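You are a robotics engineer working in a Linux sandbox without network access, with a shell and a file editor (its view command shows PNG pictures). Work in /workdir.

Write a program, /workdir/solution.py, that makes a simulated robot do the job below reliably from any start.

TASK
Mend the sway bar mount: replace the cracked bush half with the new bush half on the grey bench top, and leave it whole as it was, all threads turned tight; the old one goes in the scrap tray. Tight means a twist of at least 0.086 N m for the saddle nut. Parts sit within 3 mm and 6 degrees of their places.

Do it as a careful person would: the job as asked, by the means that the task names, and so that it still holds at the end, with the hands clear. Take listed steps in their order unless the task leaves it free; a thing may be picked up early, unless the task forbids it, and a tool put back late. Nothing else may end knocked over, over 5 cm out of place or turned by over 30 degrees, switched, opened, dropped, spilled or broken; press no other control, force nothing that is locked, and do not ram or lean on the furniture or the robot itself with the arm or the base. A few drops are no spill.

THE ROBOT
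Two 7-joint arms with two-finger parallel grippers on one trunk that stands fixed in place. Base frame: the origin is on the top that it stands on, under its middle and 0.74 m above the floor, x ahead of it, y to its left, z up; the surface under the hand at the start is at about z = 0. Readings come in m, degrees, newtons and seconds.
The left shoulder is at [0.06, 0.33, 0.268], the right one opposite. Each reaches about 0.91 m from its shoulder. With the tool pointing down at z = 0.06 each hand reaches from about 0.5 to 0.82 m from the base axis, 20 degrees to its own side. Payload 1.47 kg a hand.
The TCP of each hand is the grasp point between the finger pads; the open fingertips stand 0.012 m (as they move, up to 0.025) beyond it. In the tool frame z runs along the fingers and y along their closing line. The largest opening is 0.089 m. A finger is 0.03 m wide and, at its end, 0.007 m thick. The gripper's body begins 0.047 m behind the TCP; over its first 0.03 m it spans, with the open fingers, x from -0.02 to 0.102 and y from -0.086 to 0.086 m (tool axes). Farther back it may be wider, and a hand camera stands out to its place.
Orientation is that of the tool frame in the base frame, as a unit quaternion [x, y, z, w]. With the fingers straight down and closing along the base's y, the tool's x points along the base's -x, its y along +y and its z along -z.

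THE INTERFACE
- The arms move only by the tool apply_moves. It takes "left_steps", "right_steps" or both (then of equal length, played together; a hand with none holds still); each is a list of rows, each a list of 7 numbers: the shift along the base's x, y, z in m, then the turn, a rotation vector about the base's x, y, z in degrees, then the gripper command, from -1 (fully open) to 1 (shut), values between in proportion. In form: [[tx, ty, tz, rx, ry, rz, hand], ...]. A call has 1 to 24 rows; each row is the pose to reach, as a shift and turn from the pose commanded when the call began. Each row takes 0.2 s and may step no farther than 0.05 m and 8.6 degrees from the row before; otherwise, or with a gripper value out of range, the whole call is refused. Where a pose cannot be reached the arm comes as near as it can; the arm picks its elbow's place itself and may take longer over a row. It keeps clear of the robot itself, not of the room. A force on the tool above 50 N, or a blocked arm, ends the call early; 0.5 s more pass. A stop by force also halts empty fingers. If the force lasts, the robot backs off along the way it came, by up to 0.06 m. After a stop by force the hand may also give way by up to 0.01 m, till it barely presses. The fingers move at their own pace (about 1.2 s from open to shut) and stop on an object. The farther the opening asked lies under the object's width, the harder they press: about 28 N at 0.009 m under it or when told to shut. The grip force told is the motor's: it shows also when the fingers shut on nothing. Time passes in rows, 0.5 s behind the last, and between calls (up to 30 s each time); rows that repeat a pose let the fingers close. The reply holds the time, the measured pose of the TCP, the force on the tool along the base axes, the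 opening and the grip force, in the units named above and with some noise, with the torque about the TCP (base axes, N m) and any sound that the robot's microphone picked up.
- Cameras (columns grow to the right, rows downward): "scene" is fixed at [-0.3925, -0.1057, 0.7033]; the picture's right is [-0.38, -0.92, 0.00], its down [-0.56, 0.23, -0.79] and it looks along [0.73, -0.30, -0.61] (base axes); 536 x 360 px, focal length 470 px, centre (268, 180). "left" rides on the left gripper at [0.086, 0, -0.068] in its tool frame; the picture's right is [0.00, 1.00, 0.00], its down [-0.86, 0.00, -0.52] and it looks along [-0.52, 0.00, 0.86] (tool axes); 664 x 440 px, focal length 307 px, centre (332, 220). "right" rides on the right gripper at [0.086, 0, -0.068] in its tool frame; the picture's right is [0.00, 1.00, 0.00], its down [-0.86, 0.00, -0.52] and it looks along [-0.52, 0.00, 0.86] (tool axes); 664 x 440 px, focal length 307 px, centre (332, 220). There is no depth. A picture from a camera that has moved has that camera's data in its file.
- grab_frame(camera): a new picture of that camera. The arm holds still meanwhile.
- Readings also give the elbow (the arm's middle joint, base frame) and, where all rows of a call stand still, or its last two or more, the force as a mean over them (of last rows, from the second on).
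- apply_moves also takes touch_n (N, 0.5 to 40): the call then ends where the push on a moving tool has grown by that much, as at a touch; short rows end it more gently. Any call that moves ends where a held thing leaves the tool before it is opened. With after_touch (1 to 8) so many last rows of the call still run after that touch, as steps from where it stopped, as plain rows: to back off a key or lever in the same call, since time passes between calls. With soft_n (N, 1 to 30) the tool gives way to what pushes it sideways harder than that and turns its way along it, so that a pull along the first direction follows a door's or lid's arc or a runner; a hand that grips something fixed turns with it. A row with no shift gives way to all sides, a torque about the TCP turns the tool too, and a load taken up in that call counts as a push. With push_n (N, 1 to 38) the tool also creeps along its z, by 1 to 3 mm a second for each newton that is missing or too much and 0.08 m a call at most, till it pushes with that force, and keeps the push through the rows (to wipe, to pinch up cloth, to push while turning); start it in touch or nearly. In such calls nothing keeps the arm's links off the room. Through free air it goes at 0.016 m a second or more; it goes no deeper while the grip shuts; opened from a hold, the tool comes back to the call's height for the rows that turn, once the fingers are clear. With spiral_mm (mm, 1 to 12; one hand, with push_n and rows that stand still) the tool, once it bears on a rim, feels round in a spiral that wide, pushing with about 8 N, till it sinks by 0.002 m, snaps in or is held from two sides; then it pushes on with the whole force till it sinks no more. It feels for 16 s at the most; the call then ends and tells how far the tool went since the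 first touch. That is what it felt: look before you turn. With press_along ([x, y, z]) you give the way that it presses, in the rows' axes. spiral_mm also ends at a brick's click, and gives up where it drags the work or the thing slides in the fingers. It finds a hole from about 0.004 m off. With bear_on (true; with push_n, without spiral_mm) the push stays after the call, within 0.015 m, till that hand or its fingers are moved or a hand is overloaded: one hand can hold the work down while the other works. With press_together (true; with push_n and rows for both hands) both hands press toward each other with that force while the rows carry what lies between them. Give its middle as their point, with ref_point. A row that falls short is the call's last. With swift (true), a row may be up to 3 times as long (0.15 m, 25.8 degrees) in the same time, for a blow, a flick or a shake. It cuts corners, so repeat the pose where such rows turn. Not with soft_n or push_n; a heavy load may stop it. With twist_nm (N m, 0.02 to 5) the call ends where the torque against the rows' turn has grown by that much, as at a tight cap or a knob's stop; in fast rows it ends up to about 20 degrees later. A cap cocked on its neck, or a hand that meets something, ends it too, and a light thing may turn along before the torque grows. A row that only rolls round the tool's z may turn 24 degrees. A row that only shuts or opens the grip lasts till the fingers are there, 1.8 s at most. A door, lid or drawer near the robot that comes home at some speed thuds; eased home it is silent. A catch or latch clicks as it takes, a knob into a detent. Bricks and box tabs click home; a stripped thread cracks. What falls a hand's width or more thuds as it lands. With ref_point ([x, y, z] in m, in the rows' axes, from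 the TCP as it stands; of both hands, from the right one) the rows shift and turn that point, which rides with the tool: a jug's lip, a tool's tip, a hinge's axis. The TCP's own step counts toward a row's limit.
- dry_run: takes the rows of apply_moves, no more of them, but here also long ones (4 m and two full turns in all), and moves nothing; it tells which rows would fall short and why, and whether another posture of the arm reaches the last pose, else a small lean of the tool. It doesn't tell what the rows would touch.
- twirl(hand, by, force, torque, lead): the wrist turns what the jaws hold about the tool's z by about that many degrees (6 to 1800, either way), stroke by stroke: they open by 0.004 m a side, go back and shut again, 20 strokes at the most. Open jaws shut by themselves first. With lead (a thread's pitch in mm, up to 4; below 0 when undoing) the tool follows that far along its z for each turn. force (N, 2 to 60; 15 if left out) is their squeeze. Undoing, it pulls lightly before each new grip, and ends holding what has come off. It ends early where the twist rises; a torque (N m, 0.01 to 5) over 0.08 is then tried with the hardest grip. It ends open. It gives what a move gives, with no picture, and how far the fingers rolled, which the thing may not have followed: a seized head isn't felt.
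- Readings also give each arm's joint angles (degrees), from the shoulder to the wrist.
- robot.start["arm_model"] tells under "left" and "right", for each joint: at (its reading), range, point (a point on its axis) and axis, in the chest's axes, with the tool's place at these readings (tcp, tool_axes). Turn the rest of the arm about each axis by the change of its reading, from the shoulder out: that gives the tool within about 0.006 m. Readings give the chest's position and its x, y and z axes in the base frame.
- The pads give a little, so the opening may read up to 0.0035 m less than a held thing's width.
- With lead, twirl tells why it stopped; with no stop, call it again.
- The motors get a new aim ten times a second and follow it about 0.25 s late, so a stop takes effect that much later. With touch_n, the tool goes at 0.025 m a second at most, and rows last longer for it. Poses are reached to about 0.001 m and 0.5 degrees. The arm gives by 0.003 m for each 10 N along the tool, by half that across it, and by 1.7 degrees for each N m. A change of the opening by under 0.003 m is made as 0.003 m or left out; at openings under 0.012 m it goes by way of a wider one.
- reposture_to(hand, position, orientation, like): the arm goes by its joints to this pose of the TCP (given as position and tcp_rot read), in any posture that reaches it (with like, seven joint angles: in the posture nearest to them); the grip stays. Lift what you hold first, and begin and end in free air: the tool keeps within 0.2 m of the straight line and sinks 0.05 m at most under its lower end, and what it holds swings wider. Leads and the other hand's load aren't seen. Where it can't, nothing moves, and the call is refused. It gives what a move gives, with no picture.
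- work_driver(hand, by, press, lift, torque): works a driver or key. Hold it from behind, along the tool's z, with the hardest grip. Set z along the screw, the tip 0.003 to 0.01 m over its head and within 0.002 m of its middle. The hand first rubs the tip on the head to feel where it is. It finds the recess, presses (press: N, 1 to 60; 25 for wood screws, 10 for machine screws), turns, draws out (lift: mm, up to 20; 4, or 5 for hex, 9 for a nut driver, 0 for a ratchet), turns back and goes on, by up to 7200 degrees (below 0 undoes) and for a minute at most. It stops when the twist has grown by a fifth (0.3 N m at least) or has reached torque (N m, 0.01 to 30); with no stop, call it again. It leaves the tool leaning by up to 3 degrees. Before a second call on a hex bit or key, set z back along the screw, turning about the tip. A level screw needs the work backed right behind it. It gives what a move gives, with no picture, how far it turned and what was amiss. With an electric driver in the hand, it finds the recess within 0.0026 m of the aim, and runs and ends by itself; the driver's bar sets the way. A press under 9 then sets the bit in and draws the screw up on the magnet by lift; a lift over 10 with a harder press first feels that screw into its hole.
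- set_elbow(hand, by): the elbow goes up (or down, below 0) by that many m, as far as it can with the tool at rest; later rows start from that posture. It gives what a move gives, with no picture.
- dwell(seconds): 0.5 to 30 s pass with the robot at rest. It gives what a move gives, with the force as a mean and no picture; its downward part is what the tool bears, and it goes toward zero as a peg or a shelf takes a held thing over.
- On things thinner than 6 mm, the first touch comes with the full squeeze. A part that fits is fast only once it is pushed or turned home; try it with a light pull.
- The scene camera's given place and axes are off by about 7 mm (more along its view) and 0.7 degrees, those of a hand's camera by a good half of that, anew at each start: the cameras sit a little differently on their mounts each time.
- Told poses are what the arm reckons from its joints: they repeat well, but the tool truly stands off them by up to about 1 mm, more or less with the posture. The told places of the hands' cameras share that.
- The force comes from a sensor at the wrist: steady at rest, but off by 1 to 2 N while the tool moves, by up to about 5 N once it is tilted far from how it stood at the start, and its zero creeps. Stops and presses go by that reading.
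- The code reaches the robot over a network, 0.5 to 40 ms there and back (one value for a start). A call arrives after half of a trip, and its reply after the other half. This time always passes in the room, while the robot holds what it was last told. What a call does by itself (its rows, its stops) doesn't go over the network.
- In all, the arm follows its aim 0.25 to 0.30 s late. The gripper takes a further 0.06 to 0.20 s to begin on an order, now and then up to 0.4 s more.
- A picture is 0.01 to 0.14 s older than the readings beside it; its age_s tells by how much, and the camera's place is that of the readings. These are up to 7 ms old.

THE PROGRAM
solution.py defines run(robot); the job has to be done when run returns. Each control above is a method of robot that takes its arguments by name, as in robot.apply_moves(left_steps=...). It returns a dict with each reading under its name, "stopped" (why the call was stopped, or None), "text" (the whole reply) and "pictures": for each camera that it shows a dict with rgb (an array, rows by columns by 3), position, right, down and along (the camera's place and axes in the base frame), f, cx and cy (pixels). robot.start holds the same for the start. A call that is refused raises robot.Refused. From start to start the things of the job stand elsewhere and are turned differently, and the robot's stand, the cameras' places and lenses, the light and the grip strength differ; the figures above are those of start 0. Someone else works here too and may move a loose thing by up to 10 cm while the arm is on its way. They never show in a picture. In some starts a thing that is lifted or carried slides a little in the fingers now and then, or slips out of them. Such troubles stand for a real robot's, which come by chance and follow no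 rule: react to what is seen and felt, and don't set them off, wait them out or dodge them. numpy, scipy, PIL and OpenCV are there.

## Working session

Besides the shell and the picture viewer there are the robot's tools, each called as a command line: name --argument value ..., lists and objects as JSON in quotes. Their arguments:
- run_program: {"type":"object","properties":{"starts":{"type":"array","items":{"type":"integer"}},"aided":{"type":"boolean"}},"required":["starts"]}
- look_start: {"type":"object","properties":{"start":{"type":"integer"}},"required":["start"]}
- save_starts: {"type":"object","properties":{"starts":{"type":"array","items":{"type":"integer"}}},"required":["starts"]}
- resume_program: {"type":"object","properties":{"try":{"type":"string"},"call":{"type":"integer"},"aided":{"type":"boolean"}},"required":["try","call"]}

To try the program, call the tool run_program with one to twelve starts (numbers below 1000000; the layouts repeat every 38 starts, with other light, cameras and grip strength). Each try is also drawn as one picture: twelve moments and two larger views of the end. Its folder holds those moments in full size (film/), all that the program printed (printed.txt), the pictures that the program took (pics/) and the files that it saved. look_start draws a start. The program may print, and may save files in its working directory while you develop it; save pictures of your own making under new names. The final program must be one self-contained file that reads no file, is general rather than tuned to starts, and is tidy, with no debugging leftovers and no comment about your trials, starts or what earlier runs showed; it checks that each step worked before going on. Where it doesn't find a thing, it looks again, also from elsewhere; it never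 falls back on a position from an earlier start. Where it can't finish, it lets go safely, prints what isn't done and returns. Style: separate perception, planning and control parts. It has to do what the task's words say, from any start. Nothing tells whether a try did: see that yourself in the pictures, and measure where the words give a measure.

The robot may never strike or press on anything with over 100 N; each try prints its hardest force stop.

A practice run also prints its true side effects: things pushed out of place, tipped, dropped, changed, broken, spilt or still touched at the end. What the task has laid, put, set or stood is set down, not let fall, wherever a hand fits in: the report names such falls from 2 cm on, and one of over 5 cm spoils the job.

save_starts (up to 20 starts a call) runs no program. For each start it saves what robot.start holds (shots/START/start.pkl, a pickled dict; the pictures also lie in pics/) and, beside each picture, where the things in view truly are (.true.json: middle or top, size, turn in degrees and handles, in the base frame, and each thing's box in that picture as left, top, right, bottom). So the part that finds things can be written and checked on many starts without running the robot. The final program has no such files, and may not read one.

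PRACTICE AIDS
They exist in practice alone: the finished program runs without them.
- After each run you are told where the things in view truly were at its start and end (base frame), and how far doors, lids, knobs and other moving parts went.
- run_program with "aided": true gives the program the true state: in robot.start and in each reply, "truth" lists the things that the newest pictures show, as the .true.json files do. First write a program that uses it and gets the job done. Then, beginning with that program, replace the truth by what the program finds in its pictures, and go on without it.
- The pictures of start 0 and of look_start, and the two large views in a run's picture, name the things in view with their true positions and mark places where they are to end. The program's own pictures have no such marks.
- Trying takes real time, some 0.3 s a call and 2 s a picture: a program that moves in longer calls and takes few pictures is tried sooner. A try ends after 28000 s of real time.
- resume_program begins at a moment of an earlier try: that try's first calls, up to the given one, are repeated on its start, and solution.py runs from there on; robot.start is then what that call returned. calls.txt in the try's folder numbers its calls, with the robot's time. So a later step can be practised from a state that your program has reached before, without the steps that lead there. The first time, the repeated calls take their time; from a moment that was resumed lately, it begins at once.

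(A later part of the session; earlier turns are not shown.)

```bash
cd /workdir && cat src/h_hand.py src/i_job.py; cat devnote.py resume.py build.sh dev.py
```

```text
# ---------------------------------------------------------------------------- control: handling parts

class Hand:
    """The working arm's skills: looking, taking, carrying and setting down."""

    def __init__(self, arm, scene):
        self.arm, self.scene = arm, scene
        self.planner = Planner(arm, scene)
        self.hold = None
        self.gape = FULL_OPENING

    def look(self):
        return self.arm.picture(self.scene.camera_error)

    def expect(self, outcome, *wanted):
        if outcome == 'lost' and self.hold:
            self.scene.poses[self.hold.name] = self.arm.pose @ self.hold.pose
            self.hold = None
            raise Mishap('it left the fingers')
        if outcome not in (wanted or ['done']):
            raise Mishap(f'a move ended as {outcome}')
        return outcome

    def travel(self, route, step=0.045):
        self.expect(self.arm.follow(thinned([self.arm.aim] + route), step))

    def go_to(self, goal):
        """Brings the empty hand to a pose, or as far above it as the things there ask for."""
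        self.arm.asked = FULL_OPENING
        route = self.planner.route_to(goal)
        if route:
            self.travel(route)
        return bool(route)

    def view_over(self, point, z, strain=0.0, lean=0.0):
        yaw = bearing(point - self.arm.column) + POSTURES[self.arm.posture][1] + strain
        return pose_of(at_height(point, z), pointing_down(yaw) @ turned('y', lean))

    def take_posture(self, posture):
        """Changes the arm's posture high up and to the side, where nothing is in the way."""
        point = self.arm.column + 0.32 * heading(-30)
        hub = pose_of(at_height(point, 0.38), pointing_down(-30 + POSTURES[posture][1]))
        if self.arm.posture != posture and self.go_to(self.view_over(point, 0.38)):
            self.arm.change_posture(posture, hub)
        note('posture', self.arm.posture, self.arm.reading('joint angles'))

    def withdraw(self):
        self.travel(self.planner.free_routes(self.arm.aim)[0][:1], 0.015)

    def locate(self, name):
        """Sees where a thing is: from here if it can, else from above and from farther off."""
        pictures = [self.look()]
        if self.scene.check(name, pictures):
            return
        centre = self.scene.middle(name)
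        for z, strain, extent in ((0.2, 0, 0.13), (0.2, 70, 0.13), (0.26, -70, 0.2), (0.34, 30, 0.35), (0.34, -30, 0.45)):
            if self.go_to(self.view_over(centre, z, strain)):
                pictures = pictures[-2:] + [self.look()]
                if self.scene.search(name, pictures, extent):
                    return
        raise Trouble(f'the {name} is nowhere to be seen')

    def reach_for(self, name, choose):
        """Grips a part, seen afresh from above, as a planning function chooses. Tells whether there is a way."""
        for _ in range(4):
            self.arm.asked = FULL_OPENING
            plan = choose()
            if not plan:
                return False
            _, hold, route = plan
            self.travel(route)
            before = self.scene.poses[name]
            self.locate(name)
            shift, turn = misfit(KINDS[name], self.scene.poses[name], before)
            if shift < 0.005 and turn < 6 and np.linalg.norm(difference(self.arm.aim, route[-1])) < 0.01:
                self.close_on(hold.tool_for(nearest_twin(KINDS[name], self.scene.poses[name], before)), hold)
                return True
        raise Mishap(f'the {name} is never where it was')

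    def close_on(self, tool, hold):
        upward = unit(UP - tool[:3, 1] * tool[2, 1])
        above = pose_of(tool[:3, 3] + upward * (self.arm.aim[2, 3] - tool[2, 3]), tool[:3, :3])
        self.arm.asked = self.gape = hold.gape
        self.expect(self.arm.play(filled([self.arm.aim, above], 0.02, 8.0) + [above] * 4))
        self.expect(self.arm.follow([tool], 0.004, touch_n=6), 'done', 'touch')
        if self.arm.aim[2, 3] - tool[2, 3] > 0.003:
            raise Mishap(f'the fingers met something on their way to the {hold.name}')
        self.arm.open_to(0)
        note('grip', hold.name, self.arm.opening, self.arm.force, self.arm.wound, 1000 * difference(tool, self.arm.pose)[:3])
        if not self.fits(hold):
            raise Mishap(f'the fingers did not close on the {hold.name} as they should')
        part = tool @ hold.pose
        part[:3, 3] += tool[:3, 1] * (tool[:3, 1] @ (self.arm.pose - tool)[:3, 3])
        self.hold = hold._replace(pose=np.linalg.inv(pose_of(self.arm.pose[:3, 3], tool[:3, :3])) @ part)
        if KINDS[hold.name].squash < 1 and self.arm.opening < hold.grip.width - 0.004:
            self.hold = self.hold._replace(squash=self.arm.opening / hold.grip.width)

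    def fits(self, hold):
        """Whether the fingers stand as they should on this part."""
        return hold.grip.width * KINDS[hold.name].squash - 0.004 < self.arm.opening < 1.12 * hold.grip.width

    def see_hold(self):
        """Sees how the part lies in the fingers. Gives the picture."""
        name, picture = self.hold.name, self.look()
        shape = KINDS[name].shape
        if self.hold.squash < 1:
            shape = shape.squashed(self.hold.grip.axis, self.arm.opening / self.hold.grip.width)
        seen = find_held(shape, picture.tool @ self.hold.pose, picture, self.scene.bodies(name))
        note('held', name, seen, 1000 * difference(self.hold.pose, np.linalg.inv(picture.tool) @ seen.pose))
        if self.arm.opening < 0.008:
            self.expect('lost')
        if seen.score > SURE - 0.1:
            self.hold = self.hold._replace(pose=np.linalg.inv(picture.tool) @ seen.pose)
        self.scene.poses[name] = picture.tool @ self.hold.pose
        return picture

    def carry(self, places_for):
        """Carries the held part to above one of its places. Gives the part's pose there, or None if there is no way."""
        plan = self.planner.delivery(self.hold, places_for(self.hold), self.arm.aim, self.arm.wound)
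        if not plan:
            return None
        place, route = plan
        self.travel(route[:1], 0.008)
        self.travel(route, 0.02)
        return place @ self.hold.pose

    def feel_down(self, tool, beyond, touch=4.0):
        """Lowers the hand onto a pose, and a little beyond, till it touches. Gives how far above the pose it is."""
        above = raised(tool, max(self.arm.aim[2, 3] - tool[2, 3], 0))
        self.expect(self.arm.play(filled([self.arm.aim, above], 0.01, 4.0) + [above]))
        outcome = self.expect(self.arm.follow([raised(tool, -beyond)], 0.002, touch_n=touch), 'done', 'touch')
        note('down', outcome, 1000 * difference(tool, self.arm.pose)[:3], self.arm.force)
        return self.arm.pose[2, 3] - tool[2, 3]

    def lower(self, goal):
        """Lowers the held part toward a pose till it bears on something. Gives how far above that pose it is."""
        gap = self.feel_down(self.hold.tool_for(goal), 0.012)
        if gap < -0.011:
            raise Mishap(f'the {self.hold.name} meets nothing')
        return gap

    def let_go(self, pose):
        """Opens the fingers on a part that rests at about this pose, and gets clear."""
        self.scene.poses[self.hold.name] = pose
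        self.hold = None
        self.arm.open_to(self.gape)
        self.withdraw()

    def set_aside(self):
        """Lays the held part on a free spot of the bench."""
        goal = self.carry(self.planner.on_bench)
        if goal is None:
            raise Trouble(f'there is no place to lay the {self.hold.name}')
        name = self.hold.name
        self.see_hold()
        if self.lower(goal) > 0.008:
            raise Mishap('something lies on that spot')
        self.let_go(goal)
        self.locate(name)

    def take(self, name, places_for):
        """Takes a part so that it can go to one of its places, if need be by way of the bench or another posture."""
        for _ in range(5):
            if self.hold or self.reach_for(name, lambda: self.planner.transfer(name, places_for)):
                return
            if self.reach_for(name, lambda: self.planner.transfer(name, self.planner.on_bench)):
                self.set_aside()
                if self.planner.transfer(name, places_for):
                    continue
            self.take_posture('plain' if self.arm.posture == 'tucked' else 'tucked')
        raise Trouble(f'the {name} is out of reach')

    def bring(self, name, places_for):
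        """Brings a part to above one of its places. Gives its pose there."""
        self.take(name, places_for)
        goal = self.carry(places_for)
        if goal is None:
            self.set_aside()
            raise Mishap(f'the {name} needs another grip')
        return goal

    def aim_at_seat(self, goal):
        """The seated pose of the held part, as a fresh picture of part and mount gives it."""
        name = self.hold.name
        offset = self.scene.mount_offset(self.see_hold(), name)
        note('offset', 1000 * difference(goal, offset @ goal))
        return offset @ goal

    def recover(self):
        """After a mishap: gets clear, and keeps what is still held."""
        if self.hold and self.fits(self.hold):
            start = self.arm.aim
            self.travel(self.planner.laden_routes(start, self.arm.wound, start, self.hold)[0][:1], 0.008)
        else:
            self.hold = None
            self.arm.open_to(max(self.gape, self.arm.asked))
            self.withdraw()
# ---------------------------------------------------------------------------- control: the job

TIGHTEN_TO = 0.15  # N m, well over the least twist asked for
THREAD_LENGTH = 0.008
RIMS_APART = 0.041  # the opening at which the fingertips stand on both rims of a bush half
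PECKS = 0.0009 * np.array([(0, 0), (0, 0), (0, 1), (0, -1), (1, 0), (-1, 0)])  # shifts to try when a part does not go in
STROKE_RISE = PITCH * STROKE / 360
SURVEY = [  # rounds of views: azimuth and distance from the arm's column, and the hand's lean
    [(62, 0.33, 25), (25, 0.33, 25), (-20, 0.33, 25)],
    [(0, 0.25, 0), (45, 0.25, 0), (85, 0.26, 15), (-50, 0.3, 20)],
    [(-30, 0.42, 35), (15, 0.42, 35), (55, 0.45, 20)],
]
CLOSE_VIEWS = [(0.22, 0, 15), (0.14, -65, 0), (0.14, 0, 0), (0.14, 65, 0), (0.18, 30, -12)]  # height, strain, lean


class Job:
    def __init__(self, robot):
        self.arm, self.idle = Arm(robot, 'right'), Arm(robot, 'left')
        self.scene = Scene([np.zeros(3), self.arm.column, self.idle.column])
        self.hand = Hand(self.arm, self.scene)
        self.planner = self.hand.planner

    def steps(self):
        """What is to be done, in its order."""
        steps = [('find the things', self.survey), ('measure the mount', self.measure)]
        steps += [(f'take the {name} off', partial(self.take_off, name)) for name in NUTS + ['clamp', 'upper half', 'bar']]
        steps += [('lay the cracked half in the tray', self.scrap)]
        steps += [(f'fit the {name}', partial(self.fit, name)) for name in ('new half', 'bar', 'upper half', 'clamp')]
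        steps += [(f'tighten the {name}', partial(self.screw_on, name)) for name in NUTS]
        return steps + [('check the mount', self.inspect)]

    def attempt(self, step):
        for _ in range(8):
            try:
                return step()
            except Mishap as mishap:
                note('MISHAP', mishap)
                last = mishap
                self.hand.recover()
        raise Trouble(last)

    def park_idle_arm(self, azimuth):
        """Draws the idle hand in, high up, and swings it round its column."""
        idle, start = self.idle, self.idle.aim
        first = bearing(start[:3, 3] - idle.column)
        high = raised(start, 0.42 - start[2, 3])
        drawn = pose_of(idle.column + 0.25 * heading(first) + 0.42 * UP, start[:3, :3])
        idle.follow([high, drawn] + (sweep(drawn, idle.column, azimuth - first, 8.0) if azimuth else []), 0.045)

    def survey(self):
        self.park_idle_arm(None)
        self.hand.travel([raised(self.arm.aim, max(0.38 - self.arm.aim[2, 3], 0))])
        pictures = []
        for views in SURVEY:
            self.scene.poses = {}
            for azimuth, radius, lean in views:
                if self.hand.go_to(self.hand.view_over(self.arm.column + radius * heading(azimuth), 0.38, 0, lean)):
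                    pictures.append(self.hand.look())
            missing = self.scene.survey(pictures, self.arm.column + 0.28 * heading(30), 0.55)
            if not missing:
                return
        if missing != ['leaflet']:
            raise Trouble(f'the {missing[-1]} is nowhere to be seen')

    def measure(self):
        mount = self.scene.middle('stand')
        if np.linalg.norm((mount - self.idle.column)[:2]) < 0.45:
            self.park_idle_arm(bearing(mount - self.idle.column) + 200)
        self.hand.take_posture('tucked' if np.linalg.norm((mount - self.arm.column)[:2]) < 0.3 else 'plain')
        pictures = []
        for z, strain, lean in CLOSE_VIEWS:
            if self.hand.go_to(self.hand.view_over(mount, z, strain, lean)):
                pictures.append(self.hand.look())
        if not self.scene.calibrate(pictures):
            raise Mishap('the mount does not show well enough')
        note('mount at', self.scene.poses['stand'][:3, 3], bearing(self.scene.poses['stand'][:, 0]), 1000 * difference(np.eye(4), self.scene.camera_error))

    def take_off(self, name):
        hand = self.hand
        if self.scene.is_on_stud(name) and not hand.hold:
            self.unscrew(name)
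        hand.take(name, self.planner.on_bench)
        hand.set_aside()

    def scrap(self):
        hand = self.hand
        goal = hand.bring('cracked half', self.planner.in_tray)
        before, picture = self.scene.poses['tray'], hand.see_hold()
        if not self.scene.check('tray', [picture]) or misfit(KINDS['tray'], self.scene.poses['tray'], before)[0] > 0.012:
            hand.set_aside()
            hand.locate('tray')
            raise Mishap('the tray has moved')
        if hand.lower(goal) > 0.006:
            raise Mishap('the cracked half does not reach the floor of the tray')
        hand.let_go(goal)
        hand.locate('cracked half')
        if not self.scene.is_over_tray(self.scene.middle('cracked half')):
            raise Mishap('the cracked half is not in the tray')

    def fit(self, name):
        hand = self.hand
        goal = hand.bring(name, self.planner.on_seat)
        goal = nearest_twin(KINDS[name], self.scene.seat(name), goal)
        for x, y in PECKS:
            seat = hand.aim_at_seat(goal)
            target = seat @ pose_of((x, y, 0))
            if self.sink_in(target) if hand.hold.grip is BY_THE_RIMS else self.lay_in(target):
                hand.locate(name)
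                if not self.scene.is_seated(name):
                    raise Mishap(f'the {name} does not sit right')
                return
            hand.travel([raised(self.arm.aim, 0.004)])
        hand.set_aside()
        raise Mishap(f'the {name} does not go home')

    def lay_in(self, seat):
        """Lowers the held part onto its seat and lets go if it gets there."""
        if self.hand.lower(seat) > (0.002 if self.hand.hold.squash == 1 else 0.012):
            return False
        self.hand.let_go(seat)
        return True

    def sink_in(self, seat):
        """Lowers the half into its seat as far as the fingers can go, lets it spring open there and presses it home."""
        hand = self.hand
        tool = hand.hold.tool_for(seat)
        tool = raised(tool, self.planner.crowding(tool, hand.hold))
        if hand.feel_down(tool, 0.0) > 0.002:
            return False
        hand.let_go(seat)
        self.arm.open_to(RIMS_APART)
        on_rims = pose_of(seat[:3, 3] + tip_reach(RIMS_APART) * UP, pointing_down(tool_yaw(tool)))
        if hand.feel_down(on_rims, 0.008, 12.0) > 0.002:
            raise Mishap('the new half stands proud of its seat')
        hand.withdraw()
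        self.arm.open_to(FULL_OPENING)
        return True

    def regrip(self, start):
        """The poses and openings that let a nut go, roll the hand back to a pose and grip again."""
        aim = self.arm.aim
        angle = wrap(tool_yaw(start) - tool_yaw(aim))
        over = rolled(start, -angle)
        poses = [aim] + filled([aim, over], 0.01, 6.0) + rolling(over, angle) + [start] * 2
        return poses, [self.hand.gape] * (len(poses) - 1) + [0]

    def work_nut(self, poses, openings=None, **options):
        outcome = self.hand.expect(self.arm.play(poses, openings, **options), 'done', 'twist')
        hold = self.hand.hold
        self.scene.poses[hold.name] = self.arm.aim @ hold.pose
        if not self.hand.fits(hold):
            raise Mishap(f'the fingers lost the flats of the {hold.name}')
        return outcome

    def stroke(self, start, angle):
        """Takes a new grip at a pose and turns the nut by an angle, anticlockwise as seen from above."""
        poses, openings = self.regrip(start)
        turn = rolling(start, angle)
        turn.append(raised(turn[-1], PITCH * angle / 360))
        self.work_nut(poses + turn, openings + [0] * len(turn))

    def comes_free(self):
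        """Pulls lightly on the held nut. Tells whether it follows."""
        before, aim = self.arm.force[2], self.arm.aim
        self.hand.expect(self.arm.play([raised(aim, 0.003)] * 3))
        note('pull', before, self.arm.force[2])
        if abs(self.arm.force[2] - before) < 4.0:
            return True
        self.hand.expect(self.arm.play([aim]))
        return False

    def unscrew(self, name):
        hand = self.hand
        if not hand.reach_for(name, lambda: self.planner.wrenching(name, STROKE)):
            hand.take_posture('plain' if self.arm.posture == 'tucked' else 'tucked')
            raise Mishap(f'the {name} is out of reach')
        start = self.arm.aim
        for _ in range(24):
            self.stroke(start, STROKE)
            start = raised(start, STROKE_RISE)
            if (self.scene.poses[name] - self.scene.seat(name))[2, 3] > THREAD_LENGTH - 0.0015 and self.comes_free():
                return
        raise Mishap(f'the {name} does not come off')

    def start_thread(self, name):
        """Sets a nut on its stud and turns it till it holds. Gives how far above its seat it then is."""
        hand, arm = self.hand, self.arm
        seat = hand.aim_at_seat(hand.bring(name, self.planner.on_seat))
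        rise = hand.lower(seat)
        if abs(rise - THREAD_LENGTH) < 0.004:
            start = raised(arm.aim, -0.0008)
            turn = sweep(start, seat[:3, 3], -STROKE, 8.0, -STROKE_RISE)
            hand.expect(arm.play([start] + turn + turn[-1:]))
            if not self.comes_free():
                self.scene.poses[name] = raised(seat, THREAD_LENGTH - STROKE_RISE)
                return tool_yaw(start)
        hand.recover()
        hand.set_aside()
        raise Mishap(f'the {name} did not take the thread')

    def screw_on(self, name):
        hand, arm = self.hand, self.arm
        yaw = self.start_thread(name)
        nut = self.scene.poses[name]
        axis, rise, grip = at_height(nut[:3, 3], self.scene.seat(name)[2, 3]), THREAD_LENGTH - STROKE_RISE, hand.hold.grip
        upright = pose_of(axis + (NUT.shape.middle[2] - grip.depth + tip_reach(grip.width)) * UP, pointing_down(yaw))
        while rise > 0.002:
            self.stroke(raised(upright, rise), -STROKE)
            note('stroke', rise * 1000, arm.twist, arm.force)
            rise -= STROKE_RISE
        for _ in range(12):
            self.work_nut(*self.regrip(raised(upright, rise)))
            rest = arm.twist
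            outcome = self.work_nut(rolling(arm.aim, -STROKE, 8.0), twist_nm=0.06)
            note('stroke', outcome, rise * 1000, rest, arm.twist, arm.force)
            if outcome == 'twist':
                break
            rise = max(rise - STROKE_RISE, 0)
        if wrap(tool_yaw(arm.aim) - yaw) < 25 - STROKE:
            self.work_nut(*self.regrip(rolled(arm.aim, 60)))
        twists = [0, 0]
        while min(twists[-2:]) < TIGHTEN_TO and len(twists) < 24:
            self.work_nut([rolled(arm.aim, -1.2)] * 2)
            twists.append(arm.twist - rest)
        note('twists', np.array(twists))
        hand.let_go(pose_of(axis, self.scene.poses[name][:3, :3]))
        hand.locate(name)
        if min(twists[-2:]) < TIGHTEN_TO or not self.scene.is_seated(name):
            raise Trouble(f'the {name} is not tight')

    def inspect(self):
        self.hand.go_to(self.hand.view_over(self.scene.middle('stand'), 0.2))
        picture = self.hand.look()
        for name in ['clamp', 'upper half', 'bar'] + NUTS:
            self.scene.check(name, [picture])


def run(robot):
    job = Job(robot)
    steps = job.steps()
    for index, (words, step) in enumerate(steps):
        note('STEP', words, job.arm.reply['clock'], job, index)
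        try:
            job.attempt(step)
        except (Trouble, Mishap) as trouble:
            print(f'Stopped: {trouble}. Not done: ' + '; '.join(words for words, _ in steps[index:]) + '.')
            return
    print('The mount is mended.')
import time as _time
_LOG=open('log.txt','w'); _T0=_time.time()
def note(*items):
    out=[]
    if items[0]=='STEP':
        import pickle; job,index=items[-2:]; items=items[:-2]+(index,)
        pickle.dump(dict(poses=job.scene.poses,seats=job.scene.seats,err=job.scene.camera_error,posture=job.arm.posture,mounts=job.arm.camera_mounts,aim=job.arm.aim,asked=job.arm.asked,clock=job.arm.reply['clock']),open(f'state{index}.pkl','wb'))
    for i in items:
        if isinstance(i,Sighting): i='%s y%.1f t%.1f e%.2f c%.2f n%d s%.2f'%(i.pose[:3,3].round(4),bearing(i.pose[:,0]),math.degrees(math.acos(np.clip(i.pose[2,2],-1,1))),i.edges,i.colour,i.count,i.score)
        elif isinstance(i,np.ndarray): i=i.round(4 if np.abs(i).max()<.6 else 1).tolist()
        elif isinstance(i,float): i=round(i,4)
        out.append(str(i))
    print(' '.join(out),file=_LOG,flush=True)
    if items[0] in ('MISHAP',): print(' '.join(out))
_play=Arm.play
def _logged(self,*a,**k):
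    o=_play(self,*a,**k)
    if o not in ('done','touch','twist'): note('!!',o,self.reply['stopped'],[v for key,v in self.reply.items() if 'reach' in key])
    for key in self.reply:
        if 'sound' in key or 'heard' in key: note('sound',self.reply[key])
    return o
Arm.play=_logged
_can=Arm.can_follow
def _canlog(self,poses):
    poses=list(poses); box=[]; robot=self.robot
    class Spy:
        Refused=robot.Refused
        def dry_run(s,**k):
            try: r=robot.dry_run(**k)
            except robot.Refused as e: box.append('REFUSED '+str(e)); raise
            box.append(r['text']); return r
    self.robot=Spy()
    try: ok=_can(self,poses)
    finally: self.robot=robot
    if not ok: note('no:',poses[-1][:3,3],round(self.strain(poses[-1])),box[0][:260].replace('\n',' '))
    return ok
Arm.can_follow=_canlog
_pic=Arm.picture
def _piclog(self,*a,**k):
    p=_pic(self,*a,**k); note('pic t=%.1f real=%.0f'%(self.reply['clock'],_time.time()-_T0)); return p
Arm.picture=_piclog
"""resume.py RUN STEP : builds solution.py that goes on from that step; prints the call number"""
import sys,glob,pickle,os,re
d=glob.glob(f'runs/{sys.argv[1]}*')[0]; k=int(sys.argv[2]); st=pickle.load(open(f'{d}/state{k}.pkl','rb'))
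calls=[(int(l.split()[0]),float(l.split()[1]),l.split()[3]) for l in open(d+'/calls.txt')]
c=[n for n,t,w in calls if t<=st['clock']+.051 and w!='grab_frame' and w!='dry_run'][-1]
open('/tmp/res.py','w').write(f'''
_steps=Job.steps
def _resumed(job):
    import pickle; st=pickle.loads({pickle.dumps(st)!r})
    job.scene.poses,job.scene.seats,job.scene.camera_error=st['poses'],st['seats'],st['err']
    job.arm.posture,job.arm.camera_mounts,job.arm.aim,job.arm.asked=st['posture'],st['mounts'],st['aim'],st['asked']
    return [(w,(f if {k}<=i<{sys.argv[3] if len(sys.argv)>3 else 99} else (lambda:None))) for i,(w,f) in enumerate(_steps(job))]
Job.steps=_resumed
_init=Arm.__init__
def _arm_init(self,robot,side):
    if 'arm_model' not in robot.start:
        robot.start['arm_model']={{'right':{{'point':[[.06,-.33,0]]}},'left':{{'point':[[.06,.33,0]]}}}}; robot.start.setdefault('chest position',[0,0,.268])
    _init(self,robot,side)
Arm.__init__=_arm_init
''')
os.system('./build.sh devnote.py /tmp/res.py'); print(os.path.basename(d),'call',c)
#!/bin/bash
# build.sh [extra files]: concatenates src/ into solution.py
cd /workdir; python3 - "$@" <<'P'
import glob,sys
parts=[open(f).read().strip('\n') for f in sorted(glob.glob('src/[a-z]*_*.py'))+sys.argv[1:]]
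s='\n\n\n'.join(parts)+'\n'; compile(s,'solution.py','exec'); open('solution.py','w').write(s); print(len(s.splitlines()),'lines')
P
import glob,json,time,pickle,sys
for _f in sorted(glob.glob('/workdir/src/[a-z]*_*.py')): exec(compile(open(_f).read(),_f,'exec'))
from mont import mont
def shot(f):
    c=json.load(open(f.replace('.png','.json'))); c={k:np.array(v) for k,v in c.items()}; c['rgb']=cv2.imread(f)[...,::-1].copy(); return c
CAM=pose_of([.0865,0,-.068],Rot.from_matrix(np.column_stack([[0,1,0],[-.857,0,-.515],[-.515,0,.857]])).as_matrix())
def pic(f,err=None,w=.0888):
    p=Picture(shot(f) if isinstance(f,str) else f,err)
    if abs(p.focal-306.6)<.2: p.blockers=[(finger_shape(w),p.told@np.linalg.inv(CAM))]
    return p
def overlay(pic,bodies,s=2,box=None,gamma=1.4):
    im=(255*(pic.rgb/255)**(1/gamma)).astype('u1'); im=cv2.resize(im,None,fx=s,fy=s,interpolation=cv2.INTER_CUBIC)
    allp=[]
    for i,(sh,po) in enumerate(bodies):
        p,w=pic.outline(sh,po,bodies[:i]+bodies[i+1:])
        uv=pic.project(p); allp.append(uv)
        for u,v in (uv+.5)*s-.5: cv2.circle(im,(int(round(u)),int(round(v))),1,[(0,255,0),(0,255,255),(255,0,255),(80,120,255),(255,255,255)][i%5],-1)
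    if isinstance(box,str):
        a=np.vstack(allp); box=np.r_[np.maximum(a.min(0)-20,0),a.max(0)+20].astype(int)
    if box is not None: im=im[box[1]*s:box[3]*s,box[0]*s:box[2]*s]
    return im
def show(s):
    if s is None: return 'None'
    return '%s yaw %.1f tilt %.1f  e %.2f c %.2f n %d s %.2f'%(s.pose[:3,3].round(4),bearing(s.pose[:,0]),math.degrees(math.acos(np.clip(s.pose[2,2],-1,1))),s.edges,s.colour,s.count,s.score)
```

```bash
cd /workdir && ls runs | tail -8; ls runs/020_start0; grep -n "STEP" runs/020_start0/log.txt; sed -n '/STEP fit the new/,$p' runs/020_start0/log.txt | head -90
```

```text
016_start36
016_start9
017_start0
018_start0
019_start0
020_start0
020_start15
020_start27
calls.txt
film
film.png
log.txt
pics
printed.txt
solution.py
state0.pkl
state1.pkl
state2.pkl
state3.pkl
state4.pkl
state5.pkl
state6.pkl
state7.pkl
state8.pkl
state9.pkl
1:STEP find the things 0.0 0
9:STEP measure the mount 17.5 1
27:STEP take the first nut off 51.5 2
38:STEP take the second nut off 149.9 3
51:STEP take the clamp off 256.5 4
60:STEP take the upper half off 282.6 5
69:STEP take the bar off 311.9 6
78:STEP lay the cracked half in the tray 335.4 7
88:STEP fit the new half 360.5 8
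102:STEP fit the bar 401.3 9
STEP fit the new half 360.5 8
pic t=365.4 real=407
new half [ 0.2041 -0.4766  0.0286] y84.9 t0.0 e0.87 c1.00 n186 s0.91
pic t=366.8 real=409
new half [ 0.2043 -0.4769  0.0285] y85.0 t0.0 e0.87 c1.00 n186 s0.92
grip new half 0.0409 [0.2, 0.4, 2.7] -79.5621 [0.8, -0.2, 1.7]
pic t=381.7 real=425
held new half [ 0.2125 -0.2549  0.1029] y-44.6 t0.0 e0.79 c0.89 n124 s0.83 [-0.5, 0.0, -0.1, 0.5, 1.1, -3.5]
stand [ 2.123e-01 -2.552e-01  2.000e-04] y-44.9 t0.0 e0.64 c0.98 n390 s0.75
offset [-0.1835, -0.1839, -0.0291, 0.3859, 0.2117, 0.3066]
down done [0.5634, 0.428, -0.3413] [0.2, 0.0, -0.3]
down done [0.8, 0.9, -6.1] [-0.7, 1.6, 7.1]
pic t=401.3 real=441
new half [ 0.2124 -0.2547  0.0489] y-43.9 t0.0 e0.81 c1.00 n178 s0.87
STEP fit the bar 401.3 9
pic t=407.6 real=446
bar [ 0.3466 -0.5244  0.0228] y-100.2 t3.0 e0.79 c1.00 n195 s0.86
grip bar 0.0608 [0.0, 0.1, 2.2] -5.8103 [0.8, 0.5, 0.8]
pic t=420.9 real=463
held bar [ 0.2118 -0.2543  0.093 ] y-44.2 t3.2 e0.83 c1.00 n181 s0.88 [-0.5, -0.3, 0.1, -3.3, 55.7, -14.3]
stand [ 0.212  -0.2548  0.0003] y-44.8 t0.1 e0.77 c0.89 n291 s0.81
offset [-0.5, 0.2, 0.0, -0.7, -0.1, 1.0]
down touch [0.0, 0.7, -0.3] [-0.3, 0.2, -3.4]
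pic t=430.6 real=478
bar [ 0.2122 -0.2546  0.0482] y-44.4 t6.4 e0.78 c0.98 n176 s0.85
MISHAP the bar does not sit right
pic t=433.6 real=481
bar [ 0.212  -0.2544  0.0481] y-44.5 t6.7 e0.76 c0.98 n177 s0.83
grip bar 0.0613 [0.1, -0.1, 0.9] -10.8513 [0.0, -0.6, 1.1]
pic t=441.6 real=491
held bar [ 0.2124 -0.2546  0.0932] y-44.7 t0.4 e0.81 c0.99 n170 s0.87 [-0.4, -0.3, 0.2, -5.7, 1.4, -10.3]
stand [ 0.2119 -0.2547  0.0003] y-44.9 t0.1 e0.78 c0.84 n316 s0.80
offset [-0.6, 0.3, 0.1, -0.8, -0.4, 0.4]
down touch [-0.2231, -0.1712, 0.5319] [0.0, 0.0, -4.3]
pic t=451.3 real=504
bar [ 0.2122 -0.2544  0.0483] y-44.7 t6.9 e0.76 c0.95 n171 s0.82
MISHAP the bar does not sit right
pic t=454.4 real=508
bar [ 0.2124 -0.2543  0.0481] y-44.5 t7.2 e0.71 c0.97 n175 s0.79
grip bar 0.0608 [-0.3, -0.1, 1.1] -10.8835 [0.24, -0.1392, 0.4545]
pic t=462.4 real=517
held bar [ 0.212  -0.2549  0.092 ] y-43.9 t0.9 e0.81 c0.99 n164 s0.87 [-0.7, -0.3, 0.2, -8.7, 1.4, -12.6]
stand [ 0.2125 -0.2552  0.0004] y-44.9 t0.1 e0.78 c0.85 n324 s0.80
offset [0.1, -0.1, 0.1, -1.0, -0.7, 0.2]
down touch [-0.2127, 0.3303, 0.5314] [-0.4, 0.3, -3.6]
pic t=472.1 real=532
bar [ 0.2127 -0.2536  0.0484] y-44.7 t7.0 e0.76 c0.95 n171 s0.82
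MISHAP the bar does not sit right
pic t=475.1 real=535
bar [ 0.2131 -0.2538  0.0482] y-44.6 t6.8 e0.73 c0.98 n177 s0.81
grip bar 0.0608 [-0.2, -0.2, 1.2] -11.1604 [0.276, -0.3313, 0.4204]
pic t=483.1 real=545
held bar [ 0.2122 -0.2544  0.0914] y-44.1 t0.9 e0.80 c0.99 n163 s0.86 [-1.0, -0.2, 1.0, -11.5, 11.0, -12.1]
stand [ 0.2124 -0.2553  0.0004] y-44.9 t0.1 e0.74 c0.85 n324 s0.78
offset [-0.1, -0.3, 0.1, -0.8, -0.7, 0.2]
down touch [-0.0, -0.2, 1.0] [-0.3, 0.3, -4.0]
pic t=492.4 real=558
bar [ 0.2122 -0.2541  0.0484] y-44.6 t6.8 e0.78 c0.95 n167 s0.84
MISHAP the bar does not sit right
pic t=495.4 real=561
bar [ 0.2125 -0.2546  0.0482] y-44.5 t5.9 e0.70 c0.97 n178 s0.79
grip bar 0.0608 [-0.2, 0.1, 1.6] -11.0026 [0.8, 0.2, 0.6]
pic t=503.4 real=573
held bar [ 0.2127 -0.2542  0.0926] y-44.4 t0.8 e0.80 c0.99 n163 s0.86 [-0.8, -0.3, 0.1, -7.5, 1.6, -10.7]
stand [ 2.121e-01 -2.546e-01  2.000e-04] y-44.9 t0.1 e0.78 c0.84 n318 s0.80
offset [-0.3911, 0.4418, -0.0217, -0.4032, -0.0303, 0.4168]
down touch [1.0, -0.0, 0.3] [0.0, 0.5, -3.0]
pic t=513.1 real=590
bar [ 0.2126 -0.2536  0.0482] y-44.6 t6.9 e0.80 c0.95 n172 s0.85
MISHAP the bar does not sit right
pic t=516.1 real=593
bar [ 0.2126 -0.2543  0.0481] y-44.5 t7.2 e0.73 c0.97 n176 s0.81
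grip bar 0.0613 [-0.0, 0.3, 1.0] -10.8724 [-0.0911, 0.3128, 0.3795]
pic t=524.1 real=602
held bar [ 0.2119 -0.2542  0.0926] y-44.3 t0.3 e0.76 c0.99 n171 s0.84 [-0.7, -0.2, 0.2, -7.0, -0.8, -9.5]
stand [ 0.2122 -0.2554  0.0004] y-44.9 t0.1 e0.77 c0.83 n317 s0.79
offset [-0.3, -0.3, 0.2, -0.7, -0.5, 0.4]
down touch [-1.0, 0.0, 0.2] [-0.4, 0.0, -2.9]
pic t=533.6 real=616
bar [ 0.211  -0.2556  0.0484] y-44.6 t7.1 e0.78 c0.95 n171 s0.83
MISHAP the bar does not sit right
pic t=536.7 real=620
bar [ 0.2108 -0.2555  0.0483] y-44.4 t7.3 e0.69 c0.95 n174 s0.78
grip bar 0.0608 [-0.2, -0.4, 0.7] -10.6204 [1.0, -0.3, 0.6]
pic t=544.9 real=630
held bar [ 0.2135 -0.2542  0.0921] y-44.6 t1.2 e0.82 c0.99 n164 s0.87 [-0.4, -0.3, 0.8, -6.1, 22.5, -10.6]
stand [ 0.2124 -0.2552  0.0004] y-44.9 t0.1 e0.78 c0.83 n320 s0.80
offset [-0.1, -0.1, 0.1, -0.9, -0.8, 0.3]
down touch [0.565, 0.3516, 0.2854] [-0.3, 0.5, -3.0]
pic t=554.4 real=645
```

```bash
cd /workdir && head -50 runs/020_start27/log.txt | cut -c1-330; head -40 runs/020_start27/calls.txt | cut -c1-200
```

```text
STEP find the things 0.0 0
pic t=6.8 real=5
pic t=9.2 real=8
pic t=12.0 real=10
mount [ 0.1698  0.1689 -0.0002] y92.7 t0.0 e0.55 c0.78 n2178 s0.62
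leaflet [ 0.4618  0.2512 -0.0055] y-79.7 t0.3 e0.75 c0.62 n200 s0.70
tray [ 0.2364 -0.1662 -0.    ] y107.0 t0.0 e0.64 c0.85 n295 s0.71
new half [ 0.1078 -0.0041  0.0287] y72.9 t0.0 e0.71 c0.94 n181 s0.79
STEP measure the mount 12.0 1
posture plain [-15.8, -49.0, -2.7, 139.7, -2.9, 64.5, 2.7]
!! short None ['row 6 (row 6: the arm would meet the other arm; short by 0.003 m and 0.0 degrees)']
MISHAP a move ended as short
posture plain [28.7, -3.2, 48.3, 125.4, 3.9, 41.7, -2.9]
pic t=34.0 real=36
no: [0.1698, 0.169, 0.14] -65 right hand would fall short: row 1, 2 (row 1: the arm would meet the other arm; short by 0.036 m and 29.0 degrees; no clear posture reaches the last pose from here; it does with the tool turned by [15.0, 3.0, 0.0] degrees about the base axes)
no: [0.1698, 0.169, 0.14] 0 right hand would fall short: row 1 (row 1: the arm would meet the other arm; short by 0.026 m and 5.0 degrees; no clear posture reaches the last pose from here; it does with the tool turned by [3.0, 15.0, 0.0] degrees about the base axes)
no: [0.1698, 0.169, 0.14] 65 right hand would fall short: row 2 (row 2: the arm would meet the other arm; short by 0.024 m and 20.0 degrees; no clear posture reaches the last pose from here; it does with the tool turned by [-2.0, 15.0, 0.0] degrees about the base axes)
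no: [0.1698, 0.169, 0.18] 30 right hand would fall short: row 1 (row 1: the arm would meet the other arm; short by 0.04 m and 40.0 degrees; no clear posture reaches the last pose from here; it does with the tool turned by [-9.0, 28.0, -6.0] degrees about the base axes)
view [ 0.165   0.17   -0.0098] y-90.0 t0.5 e0.82 c0.97 n946 s0.87
view [ 0.1668  0.169  -0.0005] y-90.0 t0.1 e0.82 c0.97 n946 s0.87
MISHAP the mount does not show well enough
posture plain [28.6, -2.2, 48.5, 124.9, 2.7, 41.5, -2.1]
pic t=39.5 real=41
no: [0.1667, 0.169, 0.14] -65 right hand would fall short: row 1, 2 (row 1: the arm would meet the other arm; short by 0.036 m and 29.0 degrees; no clear posture reaches the last pose from here; it does with the tool turned by [15.0, 3.0, 0.0] degrees about the base axes)
no: [0.1667, 0.169, 0.14] 0 right hand would fall short: row 1 (row 1: the arm would meet the other arm; short by 0.029 m and 5.0 degrees; no clear posture reaches the last pose from here; it does with the tool turned by [3.0, 15.0, 0.0] degrees about the base axes)
no: [0.1667, 0.169, 0.14] 65 right hand would fall short: row 2 (row 2: the arm would meet the other arm; short by 0.026 m and 22.0 degrees; no clear posture reaches the last pose from here; it does with the tool turned by [-2.0, 15.0, 0.0] degrees about the base axes)
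no: [0.1667, 0.169, 0.18] 30 right hand would fall short: row 1 (row 1: the arm would meet the other arm; short by 0.04 m and 40.0 degrees; no clear posture reaches the last pose from here; it does with the tool turned by [-9.0, 28.0, -6.0] degrees about the base axes)
view [ 0.1668  0.1694 -0.0004] y-89.9 t0.1 e0.82 c0.96 n879 s0.87
view [ 0.1667  0.1697 -0.0006] y-89.9 t0.1 e0.82 c0.96 n878 s0.87
MISHAP the mount does not show well enough
posture plain [-12.5, -24.5, 83.9, 123.1, 34.8, 48.7, -24.5]
pic t=43.9 real=46
no: [0.1668, 0.1697, 0.14] -65 right hand would fall short: row 1, 2 (row 1: the arm would meet the other arm; short by 0.044 m and 37.0 degrees; no clear posture reaches the last pose from here; it does with the tool turned by [15.0, 3.0, 0.0] degrees about the base axes)
no: [0.1668, 0.1697, 0.14] 0 right hand would fall short: row 1 (row 1: the arm would meet the other arm; short by 0.029 m and 5.0 degrees; no clear posture reaches the last pose from here; it does with the tool turned by [3.0, 15.0, 0.0] degrees about the base axes)
no: [0.1668, 0.1697, 0.14] 65 right hand would fall short: row 2 (row 2: the arm would meet the other arm; short by 0.026 m and 21.0 degrees; no clear posture reaches the last pose from here; it does with the tool turned by [-2.0, 15.0, 0.0] degrees about the base axes)
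no: [0.1668, 0.1697, 0.18] 30 right hand would fall short: row 1 (row 1: the arm would meet the other arm; short by 0.04 m and 40.0 degrees; no clear posture reaches the last pose from here; it does with the tool turned by [-9.0, 28.0, -6.0] degrees about the base axes)
view [ 0.1665  0.1697 -0.0006] y-89.9 t0.1 e0.80 c0.96 n878 s0.86
view [ 0.1666  0.1695 -0.0005] y-89.9 t0.1 e0.80 c0.96 n878 s0.86
MISHAP the mount does not show well enough
posture plain [-12.5, -24.5, 83.9, 123.1, 34.8, 48.7, -24.5]
pic t=48.3 real=51
no: [0.1667, 0.1694, 0.14] -65 right hand would fall short: row 1, 2 (row 1: the arm would meet the other arm; short by 0.036 m and 29.0 degrees; no clear posture reaches the last pose from here; it does with the tool turned by [15.0, 3.0, 0.0] degrees about the base axes)
no: [0.1667, 0.1694, 0.14] 0 right hand would fall short: row 1 (row 1: the arm would meet the other arm; short by 0.027 m and 5.0 degrees; no clear posture reaches the last pose from here; it does with the tool turned by [3.0, 15.0, 0.0] degrees about the base axes)
no: [0.1667, 0.1694, 0.14] 65 right hand would fall short: row 2 (row 2: the arm would meet the other arm; short by 0.027 m and 22.0 degrees; no clear posture reaches the last pose from here; it does with the tool turned by [-2.0, 15.0, 0.0] degrees about the base axes)
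no: [0.1667, 0.1694, 0.18] 30 right hand would fall short: row 1 (row 1: the arm would meet the other arm; short by 0.04 m and 40.0 degrees; no clear posture reaches the last pose from here; it does with the tool turned by [-9.0, 28.0, -6.0] degrees about the base axes)
view [ 0.1667  0.1695 -0.0005] y-89.9 t0.0 e0.81 c0.96 n880 s0.86
view [ 0.1665  0.1694 -0.0005] y-89.9 t0.1 e0.81 c0.96 n880 s0.86
MISHAP the mount does not show well enough
posture plain [-12.5, -24.5, 83.9, 123.1, 34.8, 48.7, -24.5]
pic t=52.7 real=55
1 1.9 s apply_moves
2 2.7 s apply_moves
3 2.8 s dry_run
4 6.8 s apply_moves
5 6.8 s grab_frame
6 7.0 s dry_run
7 9.2 s apply_moves
8 9.2 s grab_frame
9 9.4 s dry_run
10 12.0 s apply_moves
11 12.0 s grab_frame
12 23.9 s apply_moves
13 24.0 s dry_run
14 28.6 s apply_moves
15 30.4 s apply_moves
16 31.2 s apply_moves
17 32.0 s apply_moves
18 33.2 s apply_moves
19 33.2 s dry_run
20 34.0 s apply_moves
21 34.0 s grab_frame
22 34.2 s dry_run
23 34.2 s dry_run
24 34.2 s dry_run
25 34.3 s dry_run
26 35.6 s apply_moves
27 36.4 s apply_moves
28 37.6 s apply_moves
29 37.7 s dry_run
30 39.5 s apply_moves
31 39.5 s grab_frame
32 39.6 s dry_run
33 39.7 s dry_run
34 39.7 s dry_run
35 39.8 s dry_run
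36 41.1 s apply_moves
37 41.9 s apply_moves
38 43.0 s apply_moves
39 43.1 s dry_run
40 43.9 s apply_moves
```

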